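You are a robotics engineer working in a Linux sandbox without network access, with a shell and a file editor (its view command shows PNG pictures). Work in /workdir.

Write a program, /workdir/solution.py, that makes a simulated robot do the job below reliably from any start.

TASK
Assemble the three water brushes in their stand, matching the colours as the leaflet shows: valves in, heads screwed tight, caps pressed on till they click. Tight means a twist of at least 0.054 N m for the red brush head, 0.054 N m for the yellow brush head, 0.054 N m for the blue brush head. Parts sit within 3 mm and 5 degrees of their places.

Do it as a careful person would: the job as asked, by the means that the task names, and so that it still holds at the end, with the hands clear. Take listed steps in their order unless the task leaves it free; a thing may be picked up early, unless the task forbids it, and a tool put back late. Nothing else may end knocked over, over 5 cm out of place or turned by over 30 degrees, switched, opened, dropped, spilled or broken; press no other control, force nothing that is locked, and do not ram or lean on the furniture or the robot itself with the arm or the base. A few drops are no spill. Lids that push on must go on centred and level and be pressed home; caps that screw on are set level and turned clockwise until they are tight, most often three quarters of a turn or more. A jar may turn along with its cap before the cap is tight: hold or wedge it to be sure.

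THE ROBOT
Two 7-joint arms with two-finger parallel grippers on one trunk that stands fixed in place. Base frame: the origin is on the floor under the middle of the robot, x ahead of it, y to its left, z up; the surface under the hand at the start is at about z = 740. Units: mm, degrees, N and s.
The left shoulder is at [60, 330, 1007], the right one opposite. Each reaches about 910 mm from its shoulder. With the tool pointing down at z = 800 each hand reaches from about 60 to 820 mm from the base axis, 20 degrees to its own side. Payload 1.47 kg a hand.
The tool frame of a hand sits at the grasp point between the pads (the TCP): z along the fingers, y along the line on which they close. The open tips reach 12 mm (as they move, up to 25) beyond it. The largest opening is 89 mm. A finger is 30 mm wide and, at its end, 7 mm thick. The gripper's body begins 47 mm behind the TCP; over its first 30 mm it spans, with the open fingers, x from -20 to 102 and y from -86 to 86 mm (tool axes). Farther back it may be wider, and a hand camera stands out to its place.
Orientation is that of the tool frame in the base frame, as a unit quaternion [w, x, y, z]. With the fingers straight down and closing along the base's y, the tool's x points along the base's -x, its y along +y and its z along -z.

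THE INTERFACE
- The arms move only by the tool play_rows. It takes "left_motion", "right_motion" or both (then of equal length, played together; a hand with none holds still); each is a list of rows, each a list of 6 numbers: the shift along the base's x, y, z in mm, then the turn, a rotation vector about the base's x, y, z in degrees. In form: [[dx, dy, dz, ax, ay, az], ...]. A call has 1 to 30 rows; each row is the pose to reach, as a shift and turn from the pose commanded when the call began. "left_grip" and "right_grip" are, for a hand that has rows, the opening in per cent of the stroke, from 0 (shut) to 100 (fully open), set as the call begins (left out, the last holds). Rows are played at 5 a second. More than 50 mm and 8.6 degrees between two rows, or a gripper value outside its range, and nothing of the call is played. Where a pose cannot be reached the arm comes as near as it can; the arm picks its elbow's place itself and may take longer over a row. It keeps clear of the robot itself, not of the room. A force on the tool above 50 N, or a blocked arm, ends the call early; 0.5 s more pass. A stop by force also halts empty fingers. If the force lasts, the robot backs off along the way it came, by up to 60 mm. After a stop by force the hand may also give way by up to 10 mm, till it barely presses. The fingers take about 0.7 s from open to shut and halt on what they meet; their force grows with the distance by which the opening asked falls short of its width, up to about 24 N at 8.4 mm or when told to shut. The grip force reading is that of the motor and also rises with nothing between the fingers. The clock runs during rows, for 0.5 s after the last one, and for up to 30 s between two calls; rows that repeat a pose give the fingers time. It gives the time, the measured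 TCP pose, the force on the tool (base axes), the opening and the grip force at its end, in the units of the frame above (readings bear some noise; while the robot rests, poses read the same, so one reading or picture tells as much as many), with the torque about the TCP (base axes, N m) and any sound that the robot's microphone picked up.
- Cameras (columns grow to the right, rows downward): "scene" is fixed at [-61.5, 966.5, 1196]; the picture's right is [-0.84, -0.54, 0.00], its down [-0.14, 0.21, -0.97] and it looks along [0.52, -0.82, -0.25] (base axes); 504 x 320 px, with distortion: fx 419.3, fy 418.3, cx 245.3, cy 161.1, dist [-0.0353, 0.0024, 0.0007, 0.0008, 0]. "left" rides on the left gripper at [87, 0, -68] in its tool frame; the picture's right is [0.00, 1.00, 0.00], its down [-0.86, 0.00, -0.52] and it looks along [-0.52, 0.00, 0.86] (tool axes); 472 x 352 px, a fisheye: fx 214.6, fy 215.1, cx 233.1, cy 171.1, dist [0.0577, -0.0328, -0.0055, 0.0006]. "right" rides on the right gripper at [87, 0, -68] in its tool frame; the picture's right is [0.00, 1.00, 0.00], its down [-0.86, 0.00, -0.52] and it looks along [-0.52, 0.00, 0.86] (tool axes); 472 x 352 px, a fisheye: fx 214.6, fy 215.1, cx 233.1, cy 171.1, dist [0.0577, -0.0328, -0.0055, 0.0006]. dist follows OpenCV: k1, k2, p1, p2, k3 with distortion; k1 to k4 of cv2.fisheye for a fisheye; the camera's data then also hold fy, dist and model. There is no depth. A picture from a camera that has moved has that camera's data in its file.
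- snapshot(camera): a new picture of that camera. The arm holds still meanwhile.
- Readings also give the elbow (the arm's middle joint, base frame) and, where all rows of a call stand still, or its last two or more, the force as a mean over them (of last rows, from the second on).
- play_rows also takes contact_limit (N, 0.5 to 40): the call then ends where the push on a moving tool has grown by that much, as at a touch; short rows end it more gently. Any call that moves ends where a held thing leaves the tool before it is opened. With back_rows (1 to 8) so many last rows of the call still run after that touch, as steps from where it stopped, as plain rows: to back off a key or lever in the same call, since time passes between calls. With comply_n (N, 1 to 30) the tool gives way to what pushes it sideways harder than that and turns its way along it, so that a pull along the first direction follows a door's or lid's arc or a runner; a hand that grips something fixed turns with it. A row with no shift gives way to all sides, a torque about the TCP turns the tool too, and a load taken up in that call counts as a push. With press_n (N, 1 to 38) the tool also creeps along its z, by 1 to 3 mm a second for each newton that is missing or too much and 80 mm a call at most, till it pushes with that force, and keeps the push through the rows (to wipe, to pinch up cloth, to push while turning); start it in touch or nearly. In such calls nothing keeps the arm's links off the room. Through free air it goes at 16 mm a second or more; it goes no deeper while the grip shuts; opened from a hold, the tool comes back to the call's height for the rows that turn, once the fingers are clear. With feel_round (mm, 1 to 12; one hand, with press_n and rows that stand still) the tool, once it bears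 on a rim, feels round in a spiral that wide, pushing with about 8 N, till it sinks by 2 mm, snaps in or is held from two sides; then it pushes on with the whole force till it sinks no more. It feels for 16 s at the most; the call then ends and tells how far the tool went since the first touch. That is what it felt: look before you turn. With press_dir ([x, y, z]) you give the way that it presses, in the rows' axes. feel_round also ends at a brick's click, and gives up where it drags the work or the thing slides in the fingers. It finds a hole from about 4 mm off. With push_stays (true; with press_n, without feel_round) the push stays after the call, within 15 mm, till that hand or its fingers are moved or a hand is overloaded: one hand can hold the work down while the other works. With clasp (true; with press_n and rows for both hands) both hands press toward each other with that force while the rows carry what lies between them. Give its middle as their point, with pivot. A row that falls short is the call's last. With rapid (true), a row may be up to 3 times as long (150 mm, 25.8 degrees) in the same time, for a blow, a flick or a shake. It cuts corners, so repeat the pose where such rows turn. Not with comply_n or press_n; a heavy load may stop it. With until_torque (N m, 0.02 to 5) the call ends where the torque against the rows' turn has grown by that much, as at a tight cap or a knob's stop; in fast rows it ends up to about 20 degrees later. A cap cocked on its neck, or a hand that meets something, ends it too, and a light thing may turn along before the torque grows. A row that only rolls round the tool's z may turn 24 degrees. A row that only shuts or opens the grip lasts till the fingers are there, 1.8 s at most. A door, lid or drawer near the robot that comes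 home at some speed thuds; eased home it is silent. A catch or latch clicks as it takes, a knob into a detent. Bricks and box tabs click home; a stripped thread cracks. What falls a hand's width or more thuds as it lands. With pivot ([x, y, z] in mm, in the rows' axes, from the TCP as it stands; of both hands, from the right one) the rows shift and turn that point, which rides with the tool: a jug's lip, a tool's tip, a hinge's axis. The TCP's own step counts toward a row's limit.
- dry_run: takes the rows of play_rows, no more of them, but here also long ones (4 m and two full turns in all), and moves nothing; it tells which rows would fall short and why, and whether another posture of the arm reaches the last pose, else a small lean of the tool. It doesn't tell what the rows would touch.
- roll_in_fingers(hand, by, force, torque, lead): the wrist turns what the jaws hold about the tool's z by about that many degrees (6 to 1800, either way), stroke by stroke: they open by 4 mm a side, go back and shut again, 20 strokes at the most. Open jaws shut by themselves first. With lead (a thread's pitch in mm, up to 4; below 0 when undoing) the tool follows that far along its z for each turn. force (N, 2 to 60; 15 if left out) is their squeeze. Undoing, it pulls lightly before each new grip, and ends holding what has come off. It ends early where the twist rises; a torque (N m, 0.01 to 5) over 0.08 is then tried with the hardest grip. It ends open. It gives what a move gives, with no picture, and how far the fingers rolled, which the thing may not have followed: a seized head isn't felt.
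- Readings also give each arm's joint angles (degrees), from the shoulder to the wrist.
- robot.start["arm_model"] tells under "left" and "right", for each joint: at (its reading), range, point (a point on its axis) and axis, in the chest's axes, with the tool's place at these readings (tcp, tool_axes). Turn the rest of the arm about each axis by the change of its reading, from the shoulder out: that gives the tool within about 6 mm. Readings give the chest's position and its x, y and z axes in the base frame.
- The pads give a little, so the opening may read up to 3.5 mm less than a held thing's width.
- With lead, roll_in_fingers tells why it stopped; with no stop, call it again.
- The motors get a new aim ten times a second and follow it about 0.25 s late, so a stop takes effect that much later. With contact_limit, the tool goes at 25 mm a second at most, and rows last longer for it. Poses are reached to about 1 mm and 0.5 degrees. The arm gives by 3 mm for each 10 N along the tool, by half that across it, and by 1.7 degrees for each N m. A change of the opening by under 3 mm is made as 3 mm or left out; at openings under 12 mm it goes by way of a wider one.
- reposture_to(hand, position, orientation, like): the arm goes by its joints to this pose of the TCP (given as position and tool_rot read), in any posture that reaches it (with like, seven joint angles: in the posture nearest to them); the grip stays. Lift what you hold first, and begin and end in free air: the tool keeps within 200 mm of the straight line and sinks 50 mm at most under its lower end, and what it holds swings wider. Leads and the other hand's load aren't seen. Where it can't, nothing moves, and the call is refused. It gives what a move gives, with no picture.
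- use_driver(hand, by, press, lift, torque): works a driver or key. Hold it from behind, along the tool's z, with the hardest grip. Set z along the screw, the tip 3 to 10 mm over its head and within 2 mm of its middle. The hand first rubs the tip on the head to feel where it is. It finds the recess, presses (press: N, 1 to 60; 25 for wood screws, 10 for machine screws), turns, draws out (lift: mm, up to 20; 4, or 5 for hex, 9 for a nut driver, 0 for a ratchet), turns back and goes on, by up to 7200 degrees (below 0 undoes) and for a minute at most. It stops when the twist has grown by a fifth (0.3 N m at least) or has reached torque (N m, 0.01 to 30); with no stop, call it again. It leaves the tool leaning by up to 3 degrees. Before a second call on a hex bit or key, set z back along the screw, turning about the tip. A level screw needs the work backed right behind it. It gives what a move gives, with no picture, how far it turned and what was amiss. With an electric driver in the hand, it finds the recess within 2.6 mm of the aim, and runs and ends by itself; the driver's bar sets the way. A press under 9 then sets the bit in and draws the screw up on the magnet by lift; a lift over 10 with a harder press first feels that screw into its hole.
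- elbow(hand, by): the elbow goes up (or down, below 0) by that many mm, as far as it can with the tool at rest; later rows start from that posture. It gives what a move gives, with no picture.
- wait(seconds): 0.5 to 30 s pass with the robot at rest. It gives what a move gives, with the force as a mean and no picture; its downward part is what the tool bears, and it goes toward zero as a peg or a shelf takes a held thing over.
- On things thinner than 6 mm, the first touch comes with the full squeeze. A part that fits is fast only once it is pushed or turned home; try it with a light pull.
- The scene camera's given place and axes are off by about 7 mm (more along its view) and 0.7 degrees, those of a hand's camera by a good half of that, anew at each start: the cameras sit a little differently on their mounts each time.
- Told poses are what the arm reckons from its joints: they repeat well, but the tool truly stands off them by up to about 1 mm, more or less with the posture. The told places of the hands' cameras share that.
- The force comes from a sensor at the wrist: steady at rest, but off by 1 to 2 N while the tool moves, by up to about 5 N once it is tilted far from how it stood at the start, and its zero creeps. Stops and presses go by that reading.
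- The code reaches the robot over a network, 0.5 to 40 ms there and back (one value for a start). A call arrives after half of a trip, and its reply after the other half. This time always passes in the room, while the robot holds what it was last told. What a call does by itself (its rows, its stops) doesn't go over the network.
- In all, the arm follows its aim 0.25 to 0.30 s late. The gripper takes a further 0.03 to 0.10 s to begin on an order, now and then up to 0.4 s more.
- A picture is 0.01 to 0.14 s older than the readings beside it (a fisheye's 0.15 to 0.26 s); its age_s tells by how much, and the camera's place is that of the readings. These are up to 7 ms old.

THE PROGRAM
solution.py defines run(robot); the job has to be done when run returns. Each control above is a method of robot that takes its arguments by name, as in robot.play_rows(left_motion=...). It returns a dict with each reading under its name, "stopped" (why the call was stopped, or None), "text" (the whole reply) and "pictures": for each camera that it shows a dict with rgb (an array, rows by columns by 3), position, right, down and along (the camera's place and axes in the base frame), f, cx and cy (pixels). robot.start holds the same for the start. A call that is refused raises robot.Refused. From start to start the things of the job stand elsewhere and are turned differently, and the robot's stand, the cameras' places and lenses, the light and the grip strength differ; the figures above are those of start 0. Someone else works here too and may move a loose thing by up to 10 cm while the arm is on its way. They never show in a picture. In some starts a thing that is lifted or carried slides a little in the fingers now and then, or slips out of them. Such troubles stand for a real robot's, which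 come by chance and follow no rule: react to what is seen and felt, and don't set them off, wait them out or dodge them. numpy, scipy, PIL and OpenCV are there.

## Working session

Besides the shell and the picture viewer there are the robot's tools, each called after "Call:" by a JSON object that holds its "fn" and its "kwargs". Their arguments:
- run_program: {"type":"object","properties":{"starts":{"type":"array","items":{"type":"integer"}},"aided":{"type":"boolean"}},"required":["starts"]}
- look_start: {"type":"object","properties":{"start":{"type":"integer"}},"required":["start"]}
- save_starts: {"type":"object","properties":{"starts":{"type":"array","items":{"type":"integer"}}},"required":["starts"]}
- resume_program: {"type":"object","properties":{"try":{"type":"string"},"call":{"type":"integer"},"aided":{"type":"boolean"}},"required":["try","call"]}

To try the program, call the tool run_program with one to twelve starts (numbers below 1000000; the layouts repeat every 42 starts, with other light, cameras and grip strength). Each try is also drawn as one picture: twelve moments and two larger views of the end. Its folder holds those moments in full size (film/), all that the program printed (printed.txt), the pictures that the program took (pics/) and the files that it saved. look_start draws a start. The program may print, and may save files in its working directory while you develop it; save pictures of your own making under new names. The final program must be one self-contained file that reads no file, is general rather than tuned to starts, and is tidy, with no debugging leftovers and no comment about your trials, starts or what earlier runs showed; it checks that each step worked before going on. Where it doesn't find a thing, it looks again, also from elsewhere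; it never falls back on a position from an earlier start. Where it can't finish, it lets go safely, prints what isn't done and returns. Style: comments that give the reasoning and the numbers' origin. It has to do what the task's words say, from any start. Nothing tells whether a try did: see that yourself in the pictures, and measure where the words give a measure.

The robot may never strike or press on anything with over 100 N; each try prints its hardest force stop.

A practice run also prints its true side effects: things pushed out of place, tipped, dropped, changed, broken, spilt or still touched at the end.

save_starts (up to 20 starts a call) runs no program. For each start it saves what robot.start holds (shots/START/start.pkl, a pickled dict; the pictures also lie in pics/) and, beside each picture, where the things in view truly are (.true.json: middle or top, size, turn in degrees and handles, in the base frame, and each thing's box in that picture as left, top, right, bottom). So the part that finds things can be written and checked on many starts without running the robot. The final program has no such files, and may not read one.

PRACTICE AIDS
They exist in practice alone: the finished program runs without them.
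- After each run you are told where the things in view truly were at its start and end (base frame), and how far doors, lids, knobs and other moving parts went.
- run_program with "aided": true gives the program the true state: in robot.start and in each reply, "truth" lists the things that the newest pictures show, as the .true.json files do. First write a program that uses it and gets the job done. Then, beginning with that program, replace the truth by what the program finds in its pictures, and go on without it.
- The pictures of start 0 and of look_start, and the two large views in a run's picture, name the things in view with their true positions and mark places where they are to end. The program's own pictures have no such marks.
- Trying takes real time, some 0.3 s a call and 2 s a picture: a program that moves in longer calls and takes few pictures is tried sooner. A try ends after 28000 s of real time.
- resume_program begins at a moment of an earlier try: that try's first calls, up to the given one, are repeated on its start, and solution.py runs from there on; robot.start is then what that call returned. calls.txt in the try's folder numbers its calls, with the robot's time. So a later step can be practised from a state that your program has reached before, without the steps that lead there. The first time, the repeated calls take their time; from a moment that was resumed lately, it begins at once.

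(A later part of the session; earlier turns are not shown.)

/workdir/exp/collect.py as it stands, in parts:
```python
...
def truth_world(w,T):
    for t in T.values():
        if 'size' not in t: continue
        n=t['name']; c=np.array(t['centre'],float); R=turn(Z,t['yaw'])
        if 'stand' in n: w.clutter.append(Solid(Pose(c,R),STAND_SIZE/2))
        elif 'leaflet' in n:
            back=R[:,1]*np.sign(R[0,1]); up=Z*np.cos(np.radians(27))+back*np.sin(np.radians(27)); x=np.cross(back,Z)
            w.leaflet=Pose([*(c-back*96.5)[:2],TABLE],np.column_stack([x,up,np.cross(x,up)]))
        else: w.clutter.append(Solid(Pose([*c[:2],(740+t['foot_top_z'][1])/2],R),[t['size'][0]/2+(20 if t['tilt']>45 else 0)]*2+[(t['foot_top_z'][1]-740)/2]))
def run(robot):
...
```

```bash
cd /workdir && f(){ tail -n +$2 runs/$1/trace.txt | grep -v '^  File\|^    [a-z~^]*(\|^    *[~^]*$\|flow valve\|stopped in row.*touch$' | sed "s/'name'://; s/'centre'://;s/'foot_top_z'//" | cut -c1-200; }; f 019_start0 16; echo; f 019_start3 19 | head -12; echo;  f 019_start2 16 | grep -A40 'head \['
```

```text
  pic 14 examine t=101.7
  pic 15 examine t=106.6
blue barrel [573.21 195.73 767.67] [ 0.99 -0.11  0.  ]
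pitch 70 side 1 tip [-3.75 54.  ] open 29.0 merit 1.21 tilt 20
  pic 16 pick t=110.5
    picked 118.5 [584.4  194.3  857.43] F [ 0.2 -0.1  0.5] T [ 0.03  0.   -0.01] w 20.0 J7 7.9
  pic 17 put t=125.2
   held support 0.33 [-0.02 -0.78 -0.29] 1.3
   brush support 0.94 [524.9    5.79 850.  ] [524.9    5.79 776.  ]
  pic 18 put t=129.5
   held support 0.58 [-0.02  0.94 -0.35] 0.5
   brush support 0.94 [524.66   5.8  850.  ] [524.66   5.8  776.  ]
   feel 0 0 True -0.4 [ 0.6 -0.2  1.1]
    truth { 'red water brush barrel',  [566.0, 134.0, 768.0], 'yaw': -97.0, 'tilt': 90, : [761.0, 776.0]}
    truth { 'yellow water brush barrel',  [581.0, 257.0, 768.0], 'yaw': -97.0, 'tilt': 90, : [761.0, 776.0]}
    truth { 'blue water brush barrel',  [524.0, 5.0, 799.0], 'yaw': -76.0, 'tilt': 0, : [748.0, 850.0]}
  pic 19 examine t=150.8
  pic 20 examine t=153.9
valve [705.37 276.72 762.75] [-0. -0.  1.]
pitch 0 side 1 tip [ 0. 11.] open 20.4 merit 1.13 tilt 0
  pic 21 pick t=161.6
    picked 171.2 [704.9  276.8  855.93] F [0.3 0.  0.1] T [0.   0.06 0.  ] w 12.0 J7 -124.3
  pic 22 put t=176.0
   held support 0.82 [-0.01 -0.33 -0.64] 0.6
   brush support 0.72 [523.05   4.97 849.99] [523.94   5.32 776.  ]
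  pic 23 put t=180.7
   held support 0.78 [-0.01  0.14 -0.06] 0.4
   brush support 0.69 [524.84   4.93 849.85] [524.06   5.71 776.  ]
   feel 0 0 True 0.4 [ 0.  -0.3  0.5]
  pic 24 run t=191.4
   brush support 0.62 [524.12   4.72 849.98] [523.8    5.37 776.  ]
    touch 198.1 [523.8    5.4  885.93] F [ 0.3 -0.2  0.8] T [0.04 0.05 0.  ] w 0.0 J7 -4.3
    press 8 199.5 [524.9    4.4  885.63] F [0.  0.1 8.4] T [0.01 0.02 0.  ] w 0.0 J7 -4.6
    press 15 200.8 [527.2    3.6  885.23] F [ 0.1  0.4 14.8] T [0.   0.07 0.  ] w 0.0 J7 -4.7
  pic 25 examine t=209.8
  pic 26 examine t=213.1
blue head [ 537.14 -225.56  759.31] [ 0.17  0.98 -0.  ]
pitch 70 side 1 tip [-2.25 12.  ] open 29.0 merit 1.29 tilt 20
  pic 27 pick t=218.5
    picked 226.5 [ 538.2  -218.5   850.65] F [-0.3  0.2  0.3] T [-0.01 -0.06  0.02] w 19.2 J7 -46.3
  pic 28 put t=234.0
   held support 0.57 [-0.02 -0.23  0.07] 0.3
   brush support 0.77 [524.19   5.9  849.98] [523.99   5.2  776.  ]
  pic 29 put t=238.5
   held support 0.54 [-0.01  0.08  0.07] 0.4
   brush support 0.76 [524.18   5.8  849.95] [524.18   5.06 776.  ]
   feel 0 0 True 6.6 [-0.5 -0.1  1.4]
   more True 6.5 [-0.5 -0.1  2.2]
    truth { 'red brush head',  [792.0, -296.0, 750.0], 'yaw': 172.0, 'tilt': 90, : [739.0, 761.0]}
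    truth { 'yellow brush head',  [622.0, -375.0, 759.0], 'yaw': -170.0, 'tilt': 90, : [746.0, 772.0]}
    truth { 'blue brush head',  [524.0, 6.0, 876.0], 'yaw': -137.0, 'tilt': 0, : [844.0, 907.0]}
  pic 30 run t=257.1
   brush support 0.75 [523.37   5.27 849.99] [524.08   5.56 776.  ]
    down 262.1 [524.4    5.4  872.45] F [0.  0.3 0.3] T [-0.05  0.    0.  ] w 32.5 J7 0.0
    gripped 264.6 [524.3    5.6  872.25] F [-0.2  0.2  0.3] T [-0.02 -0.03  0.  ] w 19.5 J7 -112.8
    spun None 270.0 [523.8    5.8  872.65] F [-0.3  0.2  0.2] T [-0.04 -0.03  0.01] w 19.5 J7 113.9
    truth { 'blue brush head',  [524.0, 5.0, 876.0], 'yaw': -17.0, 'tilt': 0, : [844.0, 908.0]}
    gripped 274.5 [523.8    5.8  872.55] F [-0.3  0.4  0.1] T [-0.05 -0.06  0.  ] w 18.8 J7 -107.5
    spun None 281.0 [524.     5.4  871.95] F [-0.2  0.1  0.2] T [-0.05  0.01  0.01] w 18.8 J7 119.7
    truth { 'blue brush head',  [524.0, 5.0, 874.0], 'yaw': 105.0, 'tilt': 0, : [842.0, 905.0]}
    gripped 285.6 [524.2    5.5  872.25] F [-0.3  0.3  0.6] T [-0.04 -0.04  0.  ] w 18.8 J7 -106.7
    spun None 291.8 [523.8    6.2  872.55] F [-0.8  1.1  0.2] T [0.13 0.04 0.01] w 18.8 J7 119.6
    truth { 'blue brush head',  [524.0, 6.0, 873.0], 'yaw': -135.0, 'tilt': 0, : [842.0, 905.0]}
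    gripped 296.6 [524.1    6.1  872.45] F [-0.5  0.   0.1] T [-0.02 -0.04  0.  ] w 19.2 J7 -106.9
    spun None 303.9 [523.9    5.8  872.15] F [-0.4  0.5  0.2] T [-0.01 -0.01  0.  ] w 19.2 J7 120.0
    truth { 'blue brush head',  [524.0, 6.0, 871.0], 'yaw': -15.0, 'tilt': 0, : [840.0, 903.0]}
    gripped 308.6 [524.3    5.5  872.65] F [-0.1  0.   0.4] T [-0.01 -0.01  0.  ] w 19.2 J7 -106.8
     > play_rows 311.3 stopped in row 11 (right hand): the torque grew by the amount asked; the commanded pose is now the measured one
    spun stopped in row 11 (right hand): the torque grew by the amount asked; the commanded pose is now the measured one 311.3 [523.3    5.7  871.85] F [-0.3 -0.2  0.1] T [-0.05 -0.05 -0.01] w 19.2 J7
    truth { 'blue brush head',  [524.0, 6.0, 870.0], 'yaw': -126.0, 'tilt': 0, : [838.0, 901.0]}
    more 312.1 [523.5    5.3  871.75] F [-0.2  0.2  0.3] T [-0.04 -0.02  0.  ] w 19.2 J7 3.2
    more 312.8 [523.4    5.5  871.75] F [0.1 0.  0.2] T [-0.02  0.03  0.05] w 19.2 J7 6.8
    more 313.6 [523.3    5.6  871.75] F [0.2 0.  0.2] T [-0.05  0.    0.09] w 19.2 J7 10.6
    more 314.3 [523.4    5.6  871.75] F [-0.2  0.2  0.2] T [-0.02 -0.01  0.1 ] w 19.2 J7 14.4
    more 315.0 [523.4    5.6  871.75] F [0.  0.4 0.2] T [-0.05  0.    0.19] w 19.2 J7 17.9
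    more 315.8 [523.3    5.8  871.75] F [ 0.  -0.2  0.2] T [-0.02 -0.03  0.26] w 19.2 J7 21.7
    more 316.5 [523.3    5.8  871.75] F [0.  0.1 0.1] T [-0.02  0.01  0.19] w 19.5 J7 25.7
    more 317.2 [523.4    5.7  871.75] F [0.  0.3 0.4] T [-0.02  0.02  0.15] w 19.5 J7 29.6
    more 318.0 [523.3    5.8  871.65] F [-0.1 -0.1  0.4] T [ 0.01 -0.02  0.11] w 19.5 J7 33.3
    more 318.7 [523.3    5.9  871.65] F [0.1 0.  0.2] T [-0.02  0.01  0.07] w 19.2 J7 37.3
    more 319.6 [523.3    5.9  871.65] F [-0.1  0.1  0.2] T [-0.03  0.    0.13] w 19.2 J7 40.8
    more 320.3 [523.3    5.9  871.65] F [-0.2  0.   0.3] T [ 0.   -0.01  0.2 ] w 18.8 J7 44.4
    more 321.0 [523.2    6.   871.65] F [-0.1  0.2  0. ] T [-0.03 -0.02  0.28] w 19.2 J7 48.0
    more 321.8 [523.5    5.7  871.65] F [-0.5  0.9  0.1] T [0.02 0.   0.2 ] w 19.2 J7 51.7
    truth { 'blue brush head',  [524.0, 5.0, 870.0], 'yaw': -146.0, 'tilt': 0, : [838.0, 901.0]}
  pic 31 examine t=330.3
  pic 32 examine t=336.3
blue cap [ 636.15 -251.56  758.98] [ 1.   -0.03 -0.  ]
pitch 70 side 1 tip [-1.5 28. ] open 28.0 merit 1.29 tilt 20
  pic 33 pick t=340.7
    picked 349.5 [ 647.7  -252.2   850.45] F [ 0.1  0.1 -0.5] T [-0.01  0.04  0.  ] w 19.2 J7 5.7
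  pic 34 put t=357.1
   held support 0.6 [-0.01  0.41 -0.02] 0.8
   brush support 0.74 [524.39   4.94 850.01] [523.91   5.13 776.  ]
  pic 35 put t=361.6
   held support 0.61 [-0.02 -0.03  0.03] 0.3
   brush support 0.8 [524.37   5.08 850.01] [523.95   4.98 776.  ]
   feel 0 0 True 2.2 [-0.2 -0.4  1.7]
   more True 1.9 [-0.3 -0.4  3.4]
    truth { 'red brush cap',  [767.0, -206.0, 750.0], 'yaw': 8.0, 'tilt': 90, : [736.0, 763.0]}
    truth { 'yellow brush cap',  [757.0, -360.0, 750.0], 'yaw': 3.0, 'tilt': 90, : [738.0, 761.0]}
    truth { 'blue brush cap',  [524.0, 6.0, 891.0], 'yaw': -160.0, 'tilt': 0, : [867.0, 916.0]}
  pic 36 run t=382.5
   brush support 0.68 [523.16   5.25 850.02] [524.01   5.85 776.  ]
    touch 389.2 [524.2    6.5  940.15] F [-0.1  0.1  1. ] T [-0.04  0.   -0.01] w 0.0 J7 -0.8
    press 5 390.5 [524.1    6.5  939.85] F [ 0.  -0.1  4.5] T [-0.02  0.02 -0.01] w 0.0 J7 -0.8
     > play_rows 391.9 heard: snap
    press 10 391.9 [525.5    6.4  938.95] F [-0.3  0.1  8.7] T [-0.1   0.07 -0.01] w 0.0 J7 -0.9
    press 15 393.2 [526.     7.9  938.65] F [-0.7 -0.5 14.8] T [-0.08  0.1   0.  ] w 0.0 J7 -0.8
    press 20 394.5 [526.9    7.9  938.95] F [-0.9 -0.6 19.8] T [-0.09  0.13  0.  ] w 0.0 J7 -0.9
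    press 26 395.9 [527.9    8.8  938.95] F [-1.1 -0.8 26. ] T [-0.13  0.17  0.02] w 0.0 J7 -0.9
    press 33 397.2 [529.2   10.4  938.65] F [-1.  -0.7 32.9] T [-0.19  0.24  0.02] w 0.0 J7 -0.8
    truth { 'blue water brush barrel',  [524.0, 6.0, 799.0], 'yaw': -76.0, 'tilt': 0, : [748.0, 850.0]}
    truth { 'blue brush head',  [524.0, 6.0, 870.0], 'yaw': -138.0, 'tilt': 0, : [838.0, 901.0]}
    truth { 'blue brush cap',  [524.0, 6.0, 890.0], 'yaw': -160.0, 'tilt': 0, : [865.0, 914.0]}
  pic 37 run t=399.4
   brush support 0.58 [523.66   5.6  850.  ] [523.78   5.81 776.  ]

pitch 70 side 1 tip [-3.75 54.  ] open 29.0 merit 1.21 tilt 20
  pic 16 pick t=112.2
    picked 120.0 [617.1 292.8 856.7] F [-0.2 -0.3 -0.6] T [ 0.04  0.01 -0.01] w 20.0 J7 3.8
  pic 17 put t=128.9
   held support 0.38 [-0.03 -0.53 -0.31] 0.9
   brush support 0.98 [528.44   0.5  850.  ] [528.44   0.5  776.  ]
  pic 18 put t=133.1
   held support 0.45 [-0.02  0.11 -0.18] 0.0
   brush support 0.95 [528.07   0.64 850.  ] [528.07   0.64 776.  ]
   feel 0 0 True 23.8 [ 0.2  0.  -0.4]
   more False -1.4 [-0.9  1.2  5.5]
Traceback (most recent call last):

blue head [ 676.37 -379.58  750.06] [ 0.55  0.84 -0.  ]
pitch 70 side 1 tip [-2.25 12.  ] open 29.0 merit 1.27 tilt 20
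  pic 27 pick t=219.0
    picked 227.0 [ 679.7  -373.8   841.07] F [-0.3 -0.2 -0.1] T [ 0.03 -0.03  0.01] w 19.2 J7 -51.9
  pic 28 put t=233.1
   held support 0.64 [ 0.01  0.26 -0.27] 0.1
   brush support 0.81 [638.37  58.29 849.97] [639.11  58.78 776.  ]
  pic 29 put t=237.6
   held support 0.6 [ 0.   -0.06  0.  ] 0.4
   brush support 0.66 [638.77  58.09 849.83] [639.16  58.74 776.  ]
   feel 0 0 True 0.1 [-0.3  0.6  1.1]
    truth { 'red brush head',  [652.0, -277.0, 758.0], 'yaw': 152.0, 'tilt': 90, : [746.0, 770.0]}
    truth { 'yellow brush head',  [787.0, -328.0, 750.0], 'yaw': -50.0, 'tilt': 90, : [737.0, 763.0]}
    truth { 'blue brush head',  [640.0, 58.0, 876.0], 'yaw': 162.0, 'tilt': 0, : [844.0, 907.0]}
  pic 30 run t=257.4
   brush support 0.68 [639.06  59.37 849.99] [639.77  59.47 776.  ]
    down 263.3 [639.9   59.9  873.01] F [ 0.  -0.1 -0.1] T [ 0.03 -0.01  0.01] w 31.9 J7 5.1
    gripped 266.0 [640.    59.4  872.61] F [0.2 0.  0.1] T [0.02 0.02 0.01] w 19.7 J7 121.0
    spun None 271.8 [639.8   59.3  872.41] F [ 0.2 -0.2 -0.1] T [-0.03  0.    0.  ] w 19.7 J7 -102.6
    truth { 'blue brush head',  [640.0, 59.0, 876.0], 'yaw': -78.0, 'tilt': 1, : [844.0, 908.0]}
    gripped 274.5 [640.    59.5  872.71] F [ 0.1 -0.3  0.3] T [0.02 0.02 0.  ] w 19.2 J7 -85.6
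     > play_rows 275.8 stopped in row 3 (left hand): the torque grew by the amount asked; the commanded pose is now the measured one
    spun stopped in row 3 (left hand): the torque grew by the amount asked; the commanded pose is now the measured one 275.8 [640.2   59.8  872.51] F [ 0.4 -0.3  0.2] T [0.01 0.03 0.  ] w 19.2 J7 -107
    truth { 'blue brush head',  [639.0, 59.0, 874.0], 'yaw': -99.0, 'tilt': 0, : [843.0, 906.0]}
    more 276.6 [639.9   59.5  872.61] F [ 0.1 -0.2  0. ] T [-0.02  0.01  0.01] w 19.2 J7 -110.8
    more 277.3 [639.9   59.3  872.61] F [ 0.3 -0.2  0. ] T [0.   0.   0.02] w 19.2 J7 -114.5
    more 278.1 [640.    59.4  872.51] F [ 0.2 -0.4  0.1] T [0.   0.01 0.02] w 19.2 J7 -118.1
    truth { 'blue brush head',  [639.0, 59.0, 874.0], 'yaw': -111.0, 'tilt': 0, : [843.0, 906.0]}
  pic 31 examine t=288.4
  pic 32 examine t=295.3
blue cap [ 535.4  -320.93  757.82] [0.98 0.19 0.  ]
pitch 70 side 1 tip [-0.75 28.  ] open 28.0 merit 1.24 tilt 20
  pic 33 pick t=305.7
    picked 313.7 [ 547.   -318.6   850.77] F [-0.3 -0.1  0.1] T [ 0.   -0.03  0.  ] w 19.2 J7 -6.9
  pic 34 put t=319.7
   held support 0.52 [-0.01  0.64 -0.61] 0.6
   brush support 0.0 [639.33  58.   850.  ] [639.33  58.   776.  ]
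Traceback (most recent call last):
<run_path>.StandMoved: the stand isn't where it was
```

```bash
cd /workdir && ls && wc -l src/*.py exp/*.py && cat build.sh && cat src/a_base.py src/b_world.py
```

```text
__pycache__
build.sh
exp
pics
runs
shots
solution.py
src
start0
tools
v
   123 src/a_base.py
   158 src/b_world.py
   115 src/c_arm.py
   233 src/d_motion.py
   103 src/e_view.py
   100 src/f_fit.py
   186 src/g_find.py
   183 src/h_parts.py
   168 src/i_plan.py
    71 src/j_survey.py
    81 src/k_pick.py
   124 src/l_put.py
    48 exp/base.py
    26 exp/cam.py
    27 exp/col.py
    50 exp/collect.py
    21 exp/collect2.py
    51 exp/dbg.py
    22 exp/kin.py
    56 exp/more.py
    51 exp/one.py
    24 exp/p1.py
     5 exp/t1.py
    18 exp/t10.py
    22 exp/t2.py
    12 exp/t3.py
    10 exp/t4.py
     4 exp/t5.py
    16 exp/t6.py
    29 exp/t7.py
    12 exp/t8.py
     7 exp/t9.py
  2156 total
#!/bin/sh
# build.sh [extra files]: concatenates src and the extras into solution.py
cd /workdir && cat src/*.py "$@" > solution.py && python -m py_compile solution.py && wc -l solution.py
"""Assembles three water brushes in their stand, in the leaflet's order: barrels, valves, heads, caps.

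Lengths are in mm and angles in degrees, in the base frame unless said otherwise.
"""
import copy
import functools
import itertools

import cv2
import numpy as np
from scipy.optimize import least_squares
from scipy.spatial.transform import Rotation

HANDS = ("left", "right")
COLOURS = ("red", "yellow", "blue")
X, Y, Z = np.eye(3)

# Sizes of the things, measured on rectified close-up pictures and by touch.
TABLE = 740.0
BOARD_TOP = TABLE + 9
STAND_SIZE = np.array([176.0, 72.0, 36.0])
STAND_TOP = TABLE + STAND_SIZE[2]
SOCKET_SIZE = np.array([21.0, 16.0])
SOCKET_DEPTH = 28.0
SOCKET_PITCH = 56.0
DOT_OFFSET = 25.0          # from a socket to its coloured dot
DOT_RADIUS = 7.5
DOT_HEIGHT = 0.5           # the dots are stickers that stand a little proud
STAND_OFFSET = 4.0         # from the row of sockets to the stand's middle, toward the dots
LEAFLET_SIZE = np.array([420.0, 297.0])
LEAFLET_LEAN = 27.0

# The parts as convex pieces: a material ("own" is the part's colour) and (height, radius) pairs, counted from the end
# that goes down. The barrel's flat body is given apart; only its neck is round.
BARREL_BODY = np.array([20.0, 15.0, 90.5])
BORE_RADIUS = 4.2
SHAPES = {
    "barrel": [("own", [(90, 6.5), (102, 6.5)])],
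    "valve": [("dark", [(0, 2.3), (1.8, 3.6), (10, 3.6)]), ("dark", [(10, 5.7), (19.3, 5.7), (20, 5)]), ("dark", [(20, 1.7), (22, 1.7)])],
    "head": [("own", [(0, 10), (26.5, 10)]), (None, [(26.5, 7.7), (36, 7.7), (44, 3.4)]), (None, [(44, 3.2), (48, 3.6), (60, 0.5)])],
    "cap": [("own", [(0, 9.5), (47.5, 9.6), (49, 8.6)])],
}
LENGTH = {kind: shape[-1][1][-1][0] for kind, shape in SHAPES.items()}
MIDDLE = {"barrel": 51.0, "valve": 13.0, "head": 13.25, "cap": 24.5}   # of the piece that shows the part's colour


class Trouble(Exception):
    """A step did not work out; the caller looks again or gives up."""


def unit(v):
    v = np.asarray(v, float)
    return v / np.sqrt((v * v).sum(axis=-1, keepdims=True))


def turn(axis, degrees):
    return cv2.Rodrigues(np.radians(degrees) * np.asarray(axis, float))[0]


def turn_between(R_from, R_to):
    """The rotation vector, in degrees about the base's axes, that takes one orientation to the other."""
    return Rotation.from_matrix(R_to @ R_from.T).as_rotvec(degrees=True)


def heading(degrees):
    return turn(Z, degrees)[:, 0]


def heading_of(v):
    return float(np.degrees(np.arctan2(v[1], v[0])))


def angle(u, v):
    return float(np.degrees(np.arccos(np.clip(unit(u) @ unit(v), -1, 1))))


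def frame(z, x_near):
    """Axes with the given z, and with x as near to x_near as it can be."""
    z = unit(z)
    x = unit(x_near - z * (x_near @ z))
    return np.column_stack([x, np.cross(z, x), z])


def grid(*ranges):
    return np.array(list(itertools.product(*ranges)), float)


class Pose:
    """A place p and axes R (as columns)."""

    def __init__(self, p, R):
        self.p, self.R = np.asarray(p, float), np.asarray(R, float)

    def __call__(self, local):
        return np.asarray(local, float) @ self.R.T + self.p

    def __matmul__(self, other):
        return Pose(self(other.p), self.R @ other.R)

    def __add__(self, shift):
        return Pose(self.p + shift, self.R)

    def __sub__(self, shift):
        return Pose(self.p - shift, self.R)

    def local(self, points):
        return (np.asarray(points, float) - self.p) @ self.R

    def inverse(self):
        return Pose(-self.p @ self.R, self.R.T)

    def nudged(self, change):
        """Shifted by change[:3] and turned by change[3:] (degrees), both in its own axes."""
        return self @ Pose(change[:3], turn(change[3:], 1.0))

    def toward(self, other, share):
        return Pose(self.p + share * (other.p - self.p), turn(turn_between(self.R, other.R), share) @ self.R)

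    @property
    def axis(self):
        return self.R[:, 2]


# ---------------------------------------------------------------- what stands on the table

class Solid:
    """A box, or a cylinder along its z, by its middle and half sizes."""

    def __init__(self, pose, half, round_=False):
        self.pose, self.half, self.round = pose, np.array(half, float), round_

    def distance(self, points):
        """Below 0 for points inside."""
        x, y, z = np.abs(self.pose.R.T @ (points - self.pose.p).T)
        if self.round:
            x, y = np.sqrt(x * x + y * y), -np.inf
        x, y, z = x - self.half[0], y - self.half[1], z - self.half[2]
        outside = np.sqrt(np.maximum(x, 0) ** 2 + np.maximum(y, 0) ** 2 + np.maximum(z, 0) ** 2)
        return outside + np.minimum(np.maximum(np.maximum(x, y), z), 0)

    def blocks(self, points, eye):
        """Which points the solid, taken as a box, hides from the eye. Points on its near faces are not hidden."""
        start = self.pose.local(eye)
        way = self.pose.local(points) - start + 1e-9
        a, b = (-self.half - start) / way, (self.half - start) / way
        enter, leave = np.minimum(a, b).max(axis=1), np.maximum(a, b).min(axis=1)
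        return (enter < leave) & (enter < 0.99) & (leave > 0)


def block(pose, middle, size, round_=False):
    return Solid(Pose(pose(middle), pose.R), np.array(size) / 2, round_)


def ring(radius, z=0.0, x=0.0, y=0.0):
    around = np.arange(24) * np.pi / 12
    return np.column_stack([x + radius * np.cos(around), y + radius * np.sin(around), np.full(24, z)])


def corners(middle, size):
    return np.array(middle) + grid(*[(-0.5, 0.5)] * 3) * size


class Part:
    """A barrel, valve, head or cap. Its pose sits on the end that goes down, with z toward the other end."""

    def __init__(self, kind, colour, pose):
        self.kind, self.colour, self.pose = kind, colour, pose

    def __str__(self):
        return self.kind if self.kind == "valve" else f"{self.colour} {self.kind}"

    def at(self, pose):
        return Part(self.kind, self.colour, pose)

    @property
    def middle(self):
        """The middle of the piece that shows the part's colour."""
        return self.pose(MIDDLE[self.kind] * Z)

    def pieces(self):
        """Convex pieces, as (vertices in the part's axes, material)."""
        out = [(np.vstack([ring(radius, z) for z, radius in profile]), self.colour if material == "own" else material)
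               for material, profile in SHAPES[self.kind]]
        if self.kind == "barrel":   # its long edges are rounded by 4.5 mm, its ends by 3 mm
            x, y, half = BARREL_BODY / 2 - [4.5, 4.5, 0]
            body = [ring(radius, half + end * (half - short), sx * x, sy * y)[::2]
                    for sx, sy, end in grid(*[(-1, 1)] * 3) for radius, short in ((4.5, 3), (3.6, 0.9), (1.5, 0))]
            out.append((np.vstack(body), self.colour))
        return out

    def solids(self):
        out = []
        for _, profile in SHAPES[self.kind]:
            (bottom, _), (top, radius) = np.min(profile, axis=0), np.max(profile, axis=0)
            out.append(block(self.pose, [0, 0, (bottom + top) / 2], [2 * radius, 2 * radius, top - bottom], True))
        if self.kind == "barrel":
            out.append(block(self.pose, [0, 0, BARREL_BODY[2] / 2], BARREL_BODY))
        return out

    def balls(self):
        """Rows of (x, y, z, radius) that cover the part."""
        along = np.linspace(6, LENGTH[self.kind] - 6, 6)
        return np.column_stack([self.pose(np.outer(along, Z)), np.full(6, 7.0 if self.kind == "valve" else 11.0)])


class Board:
    """A parts board, by the middle of its top: it carries either two rails and a bar, or six pegs."""
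    SIZE = 200.0
    RAILS = [((-60, 0, 6), (8, 168, 12)), ((-5, 0, 6), (8, 168, 12)), ((75, 0, 7), (24, 160, 14))]
    PEGS = [((x, y, 4), (12, 12, 8)) for x in (-50, 50) for y in (-61, 0, 61)]

    def __init__(self, pose, railed):
        self.pose, self.railed = pose, railed

    def pieces(self):
        tops = [corners(middle, size) for middle, size in self.RAILS] if self.railed else \
            [np.vstack([ring(size[0] / 2, z, x, y) for z in (0, size[2])]) for (x, y, _), size in self.PEGS]
        plate = corners([0, 0, (TABLE - BOARD_TOP) / 2], [self.SIZE, self.SIZE, BOARD_TOP - TABLE])
        return [(plate, "wood")] + [(top, None) for top in tops]

    def solids(self):
        plate = block(self.pose, [0, 0, (TABLE - BOARD_TOP) / 2], [self.SIZE, self.SIZE, BOARD_TOP - TABLE])
        return [plate] + [block(self.pose, middle, size, not self.railed)
                          for middle, size in (self.RAILS if self.railed else self.PEGS)]


class World:
    """What the robot believes about the table."""

    def __init__(self):
        self.stand = None      # Pose on the middle socket's mouth: x toward the blue socket or the red, y toward the dots
        self.slots = {}        # colour -> x of its socket in the stand's axes
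        self.leaflet = None    # Pose on the middle of its lower edge: y up the sheet, z out of its face
        self.boards = []
        self.clutter = []      # solids round things that are no part of the job
        self.loose = []        # parts on the table
        self.built = {colour: [] for colour in COLOURS}   # kinds in each socket, from the bottom up
        self.tight = set()     # colours whose head is screwed tight

    def socket(self, colour):
        return Pose(self.stand([self.slots[colour], 0, 0]), self.stand.R)

    def seat(self, kind, colour):
        """Where a part sits when it is home."""
        above_floor = {"barrel": 0, "valve": 92, "head": 90, "cap": 117}[kind]
        return self.socket(colour) + Z * (above_floor - SOCKET_DEPTH)

    def brush_solids(self, but=None):
        out = []
        for colour, kinds in self.built.items():
            for kind in kinds if colour != but else ():
                # A head that is not yet screwed down stands up to 12 mm higher.
                for lift in (0, 12) if kind == "head" and colour not in self.tight else (0,):
                    out += Part(kind, colour, self.seat(kind, colour) + Z * lift).solids()
        return out

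    def fixtures(self):
        out = []
        if self.leaflet is not None:
            out.append(block(self.leaflet, [0, LEAFLET_SIZE[1] / 2, -40], [*LEAFLET_SIZE, 80]))
        if self.stand is not None:
            out.append(block(self.stand, [0, STAND_OFFSET, -STAND_SIZE[2] / 2], STAND_SIZE))
        return out

    def solids(self, skip=(), skip_brush=None):
        things = [solid for thing in self.boards + self.loose if thing not in skip for solid in thing.solids()]
        return things + self.clutter + self.fixtures() + self.brush_solids(but=skip_brush)


def clearance(balls, solids, table=True):
    """The least gap between balls, as rows of (x, y, z, radius), and the solids or the table."""
    centres, radii = balls[:, :3], balls[:, 3]
    least = float((centres[:, 2] - radii).min() - TABLE) if table else 60.0
    low, high = (centres - radii[:, None]).min(axis=0), (centres + radii[:, None]).max(axis=0)
    for solid in solids:
        reach = np.abs(solid.pose.R) @ solid.half
        if np.maximum(low - solid.pose.p - reach, solid.pose.p - reach - high).max() < least:
            least = min(least, float((solid.distance(centres) - radii).min()))
    return least
```

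```bash
cd /workdir && cat src/c_arm.py src/d_motion.py
```

```text
# ---------------------------------------------------------------- the robot's shape and joints

STROKE = 88.8
FINGER_HALF_WIDTH = 15.0


def tip_depth(opening):
    """How far the fingertips reach beyond the TCP: they swing on 55 mm links, 12 mm when open and 25 at most."""
    return np.sqrt(55.0 ** 2 - (opening / 2 - 9) ** 2) - 30


@functools.lru_cache
def finger_balls(opening):
    """Points on both fingers, in tool axes: 7 mm thick over the last 12 mm, and 13 mm thick behind that."""
    across = np.linspace(-FINGER_HALF_WIDTH, FINGER_HALF_WIDTH, 9)
    outline = [(0, 0), (3.5, 0), (7, 0), (0, 6), (7, 6), (0, 12), (7, 12), (13, 12), (0, 20), (13, 20),
               (0, 30), (13, 30), (0, 45), (13, 45)]
    return np.array([(x, side * (opening / 2 + out), tip_depth(opening) - back, 0)
                     for x in across for side in (-1, 1) for out, back in outline])


@functools.lru_cache
def palm_balls(opening):
    """The rest of the hand, as the other hand's camera shows it: knuckles, body, a box on its back, the camera."""
    tip = tip_depth(opening)
    balls = [(x, side * (opening / 2 + out), tip - back, 9) for side in (-1, 1)
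             for x, out, back in ((0, 16, 52), (0, 28, 63), (0, 38, 70), (0, 46, 75), (-8, 7, 58), (8, 7, 58))]
    balls += [(x, y, -63, 14) for x in (-12, 12) for y in (-42, -21, 0, 21, 42)]
    balls += [(0, y, z, r) for y in (-26, 0, 26) for z, r in ((-85, 31), (-115, 36), (-150, 39))]
    balls += [(-46, y, z, 18) for y in (-9, 9) for z in (-100, -120)]
    balls += [(96, 0, -88, 24), (68, 0, -110, 12), (0, 0, -190, 56), (0, 0, -245, 48)]
    return np.array(balls, float)


def finger_boxes(opening):
    """Corners of the convex pieces that hide part of the hand's own picture: tips, fingers, knuckles and links."""
    tip, half = tip_depth(opening), opening / 2
    spans = [((-15, 15), (half, half + 7), (tip - 12, tip)), ((-15, 15), (half, half + 13), (tip - 48, tip - 12)),
             ((-18, 18), (half, half + 19), (tip - 64, tip - 46)), ((-9, 9), (half, half + 34), (tip - 80, tip - 55)),
             ((-9, 9), (half, half + 58), (tip - 85, tip - 68))]
    return [grid(*span) * [1, side, 1] for span in spans for side in (-1, 1)]


def placed(balls, pose):
    return np.column_stack([pose(balls[:, :3]), balls[:, 3]])


class Arm:
    """Forward and inverse kinematics from the robot's own description of its joints."""

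    def __init__(self, model, chest):
        self.at, self.range = np.array(model["at"]), np.array(model["range"])
        self.points, self.axes = np.array(model["point"]) + chest, unit(model["axis"])
        self.tool = Pose(np.array(model["tcp"]) + chest,
                         Rotation.from_matrix(np.array(model["tool_axes"]).T).as_matrix())

    def chain(self, joints):
        """The tool's pose, and each joint's point and axis."""
        R, shift, points, axes = np.eye(3), np.zeros(3), np.empty((7, 3)), np.empty((7, 3))
        for i, change in enumerate(joints - self.at):
            points[i], axes[i] = R @ self.points[i] + shift, R @ self.axes[i]
            R = R @ turn(self.axes[i], change)
            shift = points[i] - R @ self.points[i]
        return Pose(shift, R) @ self.tool, points, axes

    def solve(self, pose, seed, margin=6.0):
        """Joints near the seed that reach the pose (damped least squares; 1 radian counts as 200 mm), or None."""
        joints, best = np.array(seed, float), np.inf
        for step in range(60):
            tool, points, axes = self.chain(joints)
            error = np.r_[pose.p - tool.p, 200 * cv2.Rodrigues(pose.R @ tool.R.T)[0].ravel()]
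            size = np.linalg.norm(error)
            if size < 0.3:
                return joints
            if step % 8 == 7:
                if size > 0.9 * best:
                    break
                best = size
            J = np.vstack([np.cross(axes, tool.p - points).T, 200 * axes.T])
            change = J.T @ np.linalg.solve(J @ J.T + 150 * np.eye(6), error * min(1, 130 / size))
            joints = np.clip(joints + np.degrees(change), self.range[:, 0] + margin, self.range[:, 1] - margin)
        return None

    def postures(self, pose, near):
        """Several ways to reach a pose: from the given joints, and from each way that the wrist can fold."""
        to_tool = pose.p - self.points[0]
        seeds = [near]
        for roll, bend in ((0, 60), (0, -40), (-85, 60), (85, 60), (-85, -50), (85, -50)):
            seed = np.array([heading_of(to_tool) * self.axes[0][2], 25, 0, 100, roll, bend, 0])
            tool, _, axes = self.chain(seed)
            seed[6] = np.degrees(np.arctan2(np.cross(tool.R[:, 0], pose.R[:, 0]) @ axes[6], tool.R[:, 0] @ pose.R[:, 0]))
            seeds.append(seed)
            if abs(seed[6]) > 120:
                seeds.append(np.r_[seed[:6], -np.sign(seed[6]) * 150])
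        found = []
        for seed in seeds:
            joints = self.solve(pose, seed, margin=14)
            if joints is not None and all(np.abs(joints - other).max() > 15 for other in found):
                found.append(joints)
        return found

    def strain(self, joints):
        """A cost, in degrees of travel, of postures that leave little room: near a limit, stretched, or elbow low."""
        room = np.minimum(joints - self.range[:, 0], self.range[:, 1] - joints)
        elbow_height = self.chain(joints)[1][3, 2] - self.points[0][2]
        return 4 * np.maximum(35 - room, 0).sum() + 6 * max(45 - joints[3], 0) + 2 * max(60 - elbow_height, 0)

    def balls(self, joints):
        """The links from the shoulder to the wrist. The forearm runs along the fifth axis, off the elbow's line."""
        _, points, axes = self.chain(joints)
        forearm = points[4] - axes[4] * ((points[4] - points[3]) @ axes[4])
        spans = ((points[1], points[3], 68, 5), (points[3], forearm, 62, 2), (forearm, points[4], 54, 8))
        return np.vstack([np.column_stack([np.linspace(a, b, n), np.full(n, r)]) for a, b, r, n in spans])


# ---------------------------------------------------------------- moving

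# The hand camera in tool axes as designed; each run measures how it really sits.
CAMERA = Pose([86.5, 0, -67.7], frame([-0.516, 0, 0.857], Y))
PARK_OUT = 520.0   # an idle hand waits this far to its own side, clear of everything the other one does


class Hand:
    """One arm with its gripper and camera."""

    def __init__(self, cell, name):
        self.cell, self.name = cell, name
        self.side = 1 if name == "left" else -1
        start = cell.robot.start
        self.arm = Arm(start["arm_model"][name], np.array(start["chest position"]))
        self.mount = Pose(np.zeros(3), np.eye(3))   # the camera's true pose in its told pose
        self.bias = np.zeros(3)                     # from where the arm reckons it is to where it is
        self.white = np.ones(3)                     # the table's colour in this camera
        self.held = None                            # the part in the fingers, in tool axes
        self.asked = self.pose

    def read(self, what):
        return np.array(self.cell.reply[f"{self.name}_{what}"], float)

    @property
    def told_pose(self):
        w, x, y, z = self.read("tool_rot")
        return Pose(self.read("position"), Rotation.from_quat([x, y, z, w]).as_matrix())

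    @property
    def pose(self):
        return self.told_pose + self.bias

    @property
    def joints(self):
        return self.read("joint angles")

    @property
    def opening(self):
        return float(self.read("width"))

    @property
    def other(self):
        return self.cell.hands[HANDS[self.name == "left"]]

    def tool_balls(self, opening=None):
        opening = self.opening if opening is None else opening
        balls = [finger_balls(opening)[::5], palm_balls(opening)]
        return np.vstack(balls + ([self.held.balls()] if self.held else []))

    def room(self, joints, solids, tool_balls):
        """The least gap of the whole arm to the table's things, to the other arm and to its own hand."""
        links, tool = self.arm.balls(joints), placed(tool_balls, self.arm.chain(joints)[0])
        other = np.vstack([self.other.arm.balls(self.other.joints), placed(palm_balls(STROKE), self.other.pose)])
        mine = np.vstack([links, tool[tool[:, 3] > 12]])
        return min(clearance(np.vstack([links, tool]), solids), gap(mine, other) - 40,
                   gap(tool[::2], links[:6]))

    def posture(self, pose, solids, near=None, need=8.0, opening=None, tool_balls=None):
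        """The cheapest clear posture for a pose as (cost, joints), or None."""
        near = self.joints if near is None else near
        balls = self.tool_balls(opening) if tool_balls is None else tool_balls
        found = [(travel(near, joints) + self.arm.strain(joints), joints) for joints in self.arm.postures(pose, near)]
        for cost, joints in sorted(found, key=lambda option: option[0]):
            if self.room(joints, solids, balls) >= need:
                return cost, joints
        return None

    def route(self, goal, solids):
        """Postures to pass on the way to the goal: wherever the way is tight, it is lifted and drawn inward."""
        balls, way = self.tool_balls(), [self.joints, goal]
        ends = [self.room(joints, solids, balls) for joints in way]
        for _ in range(14):
            worst = (0.0, None, None)
            for i, (a, b) in enumerate(zip(way, way[1:])):
                count = int(np.abs(b - a).max() / 3) + 2
                for share in np.linspace(0, 1, count + 1)[1:-1]:
                    joints = a + share * (b - a)
                    # 30 mm of room on the way; near an end, no more than that end has, plus a little per degree.
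                    need = min(30, *(room - 2 + 0.4 * np.abs(joints - end).max() for room, end in zip(ends, (way[0], goal))))
                    lack = need - self.room(joints, solids, balls)
                    if lack > worst[0]:
                        worst = (lack, i, joints)
            lack, i, joints = worst
            if i is None:
                return way
            tool = self.arm.chain(joints)[0]
            inward = unit(self.arm.points[0] + 330 * X + Y * self.side * 60 - tool.p) * [1, 1, 0]
            options = [self.arm.solve(tool + (lack + 25) * step, joints) for step in (Z, Z + inward, 0.3 * Z + inward)]
            options = [option for option in options if option is not None]
            if not options:
                break
            way.insert(i + 1, max(options, key=lambda option: self.room(option, solids, balls)))
        raise Trouble(f"the {self.name} hand finds no clear way")

    def go(self, goal, pose=None):
        """Goes by the joints to a posture, round the things on the table."""
        solids = self.cell.world.solids()
        try:
            way = self.route(goal, solids)
        except Trouble:
            self.hops(self.route(self.home(), solids))
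            way = self.route(goal, solids)
        self.hops(way, pose)

    def hops(self, way, last_pose=None):
        for joints in way[1:]:
            self.hop(joints, last_pose if joints is way[-1] else None)

    def hop(self, goal, pose=None, depth=0):
        """The robot refuses a swing that sags or bulges much; halves of the same swing do neither."""
        pose = pose or self.arm.chain(goal)[0]
        x, y, z, w = Rotation.from_matrix(pose.R).as_quat().tolist()
        try:
            self.cell.call("reposture_to", hand=self.name, position=(pose.p - self.bias).tolist(), orientation=[w, x, y, z],
                           like=goal.tolist())
            self.asked = pose
        except self.cell.robot.Refused:
            if depth == 3:
                self.glide(pose)
            else:
                self.hop((self.joints + goal) / 2, None, depth + 1)
                self.hop(goal, pose, depth + 1)
        if np.linalg.norm(self.pose.p - pose.p) > 12:
            raise Trouble(f"the {self.name} hand was held up on its way")

    def home(self, out=330.0):
        """A posture high over the table's near edge, fingers down and forward."""
        pose = Pose([430, self.side * out, 1030], frame(-Z + 0.4 * X, X))
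        return self.arm.solve(pose, [0, -10, 0, 120, 0, 50, 0])

    def park(self):
        if self.pose.p[1] * self.side < PARK_OUT - 30:
            self.go(self.home(PARK_OUT))

    def rows(self, rows, opening=None, **options):
        """Plays rows and tells why they stopped, or None."""
        options[f"{self.name}_motion"] = np.asarray(rows, float).tolist()
        if opening is not None:
            options[f"{self.name}_grip"] = float(np.clip(100 * opening / STROKE, 0, 100))
        return self.cell.call("play_rows", **options)["stopped"]

    @property
    def aim(self):
        """The pose that rows count from. It is the one last asked for, which the arm misses by some 0.5 mm, anew
        for each pose; where the arm is far from that, it was stopped and counts from where it is."""
        now = self.pose
        on_course = np.linalg.norm(self.asked.p - now.p) < 1.8 and np.linalg.norm(turn_between(self.asked.R, now.R)) < 1.5
        return self.asked if on_course else now

    def glide(self, pose, step=35.0, **options):
        """A straight move. Tells why it stopped, or None."""
        while True:
            start = self.aim
            move = np.r_[pose.p - start.p, turn_between(start.R, pose.R)]
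            count = int(max(np.linalg.norm(move[:3]) / step, np.linalg.norm(move[3:]) / 8)) + 1
            stopped = self.rows([move * (i + 1) / count for i in range(count)][:30], **options)
            # After a touch the robot counts from the line, as far along as the tool got.
            share = (self.pose.p - start.p) @ move[:3] / (move[:3] @ move[:3] + 1e-6) if stopped else min(30 / count, 1)
            self.asked = start.toward(pose, share)
            if stopped or count <= 30:
                return stopped

    def grip(self, opening):
        self.rows(np.zeros((1, 6)), opening)

    def reach(self, pose, solids=None):
        """Goes to a pose by whatever way is clear."""
        found = self.posture(pose, self.cell.world.solids() if solids is None else solids, need=3)
        if found is None:
            raise Trouble(f"the {self.name} hand can't reach its place")
        self.go(found[1], pose)

    def picture(self):
        """A picture is up to 0.26 s older than the readings, so the arm rests for it first. Every picture also shows
        how a held part sits by now."""
        self.cell.call("wait", seconds=0.5)
        view = View(self.cell.robot.snapshot(camera=self.name)["pictures"][self.name], self)
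        if holding(self):
            self.held = sight_held(self.held, view)
            view.cover(self.held)
        return view

    def viewpoint(self, target, eyes):
        """The cheapest clear (joints, pose) that has the target in sight from one of the given camera places."""
        solids, now, balls = self.cell.world.solids(), self.pose, self.tool_balls()
        options = []
        for rank, eye in enumerate(eyes):
            ray = unit(target - eye)
            # The fingers hide the picture's lower third, so the target goes in its middle or up to 26 degrees higher.
            for roll, high in itertools.product(range(0, 360, 30), (0, 13, 26)):
                R = frame(ray, X + 0.01 * Y) @ turn(Z, roll) @ turn(X, -high)
                pose = Pose(eye, R) @ CAMERA.inverse()
                if pose.axis[2] < -0.4 and clearance(placed(balls, pose), solids) >= 15:
                    outward = unit((pose.p - self.arm.points[0]) * [1, 1, 0])
                    awkward = angle(pose.axis, 0.3 * outward - Z) + 0.15 * angle(pose.R[:, 0], outward)
                    options.append((30 * rank + awkward + 0.5 * np.linalg.norm(turn_between(now.R, pose.R)), pose))
        for _, pose in sorted(options, key=lambda option: option[0])[:25]:
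            found = self.posture(pose, solids, need=15)
            if found:
                return found[1], pose
        return None

    def look(self, target, eyes):
        found = self.viewpoint(target, eyes)
        if found is None:
            raise Trouble(f"the {self.name} hand finds no place to look from")
        self.go(*found)
        return self.picture()


def gap(balls, others):
    apart = np.linalg.norm(balls[:, None, :3] - others[None, :, :3], axis=2)
    return float((apart - balls[:, None, 3] - others[None, :, 3]).min())


def travel(a, b):
    """The cost of going between two postures; the last joint only spins the hand, so it counts less."""
    return float(np.linalg.norm((a - b) * [1, 1, 1, 1, 1, 1, 0.6]))


class Cell:
    """The robot, its latest readings and its picture of the table."""

    def __init__(self, robot):
        self.robot, self.reply, self.world = robot, robot.start, World()
        self.hands = {name: Hand(self, name) for name in HANDS}

    def call(self, what, **arguments):
        self.reply = getattr(self.robot, what)(**arguments)
        return self.reply
```

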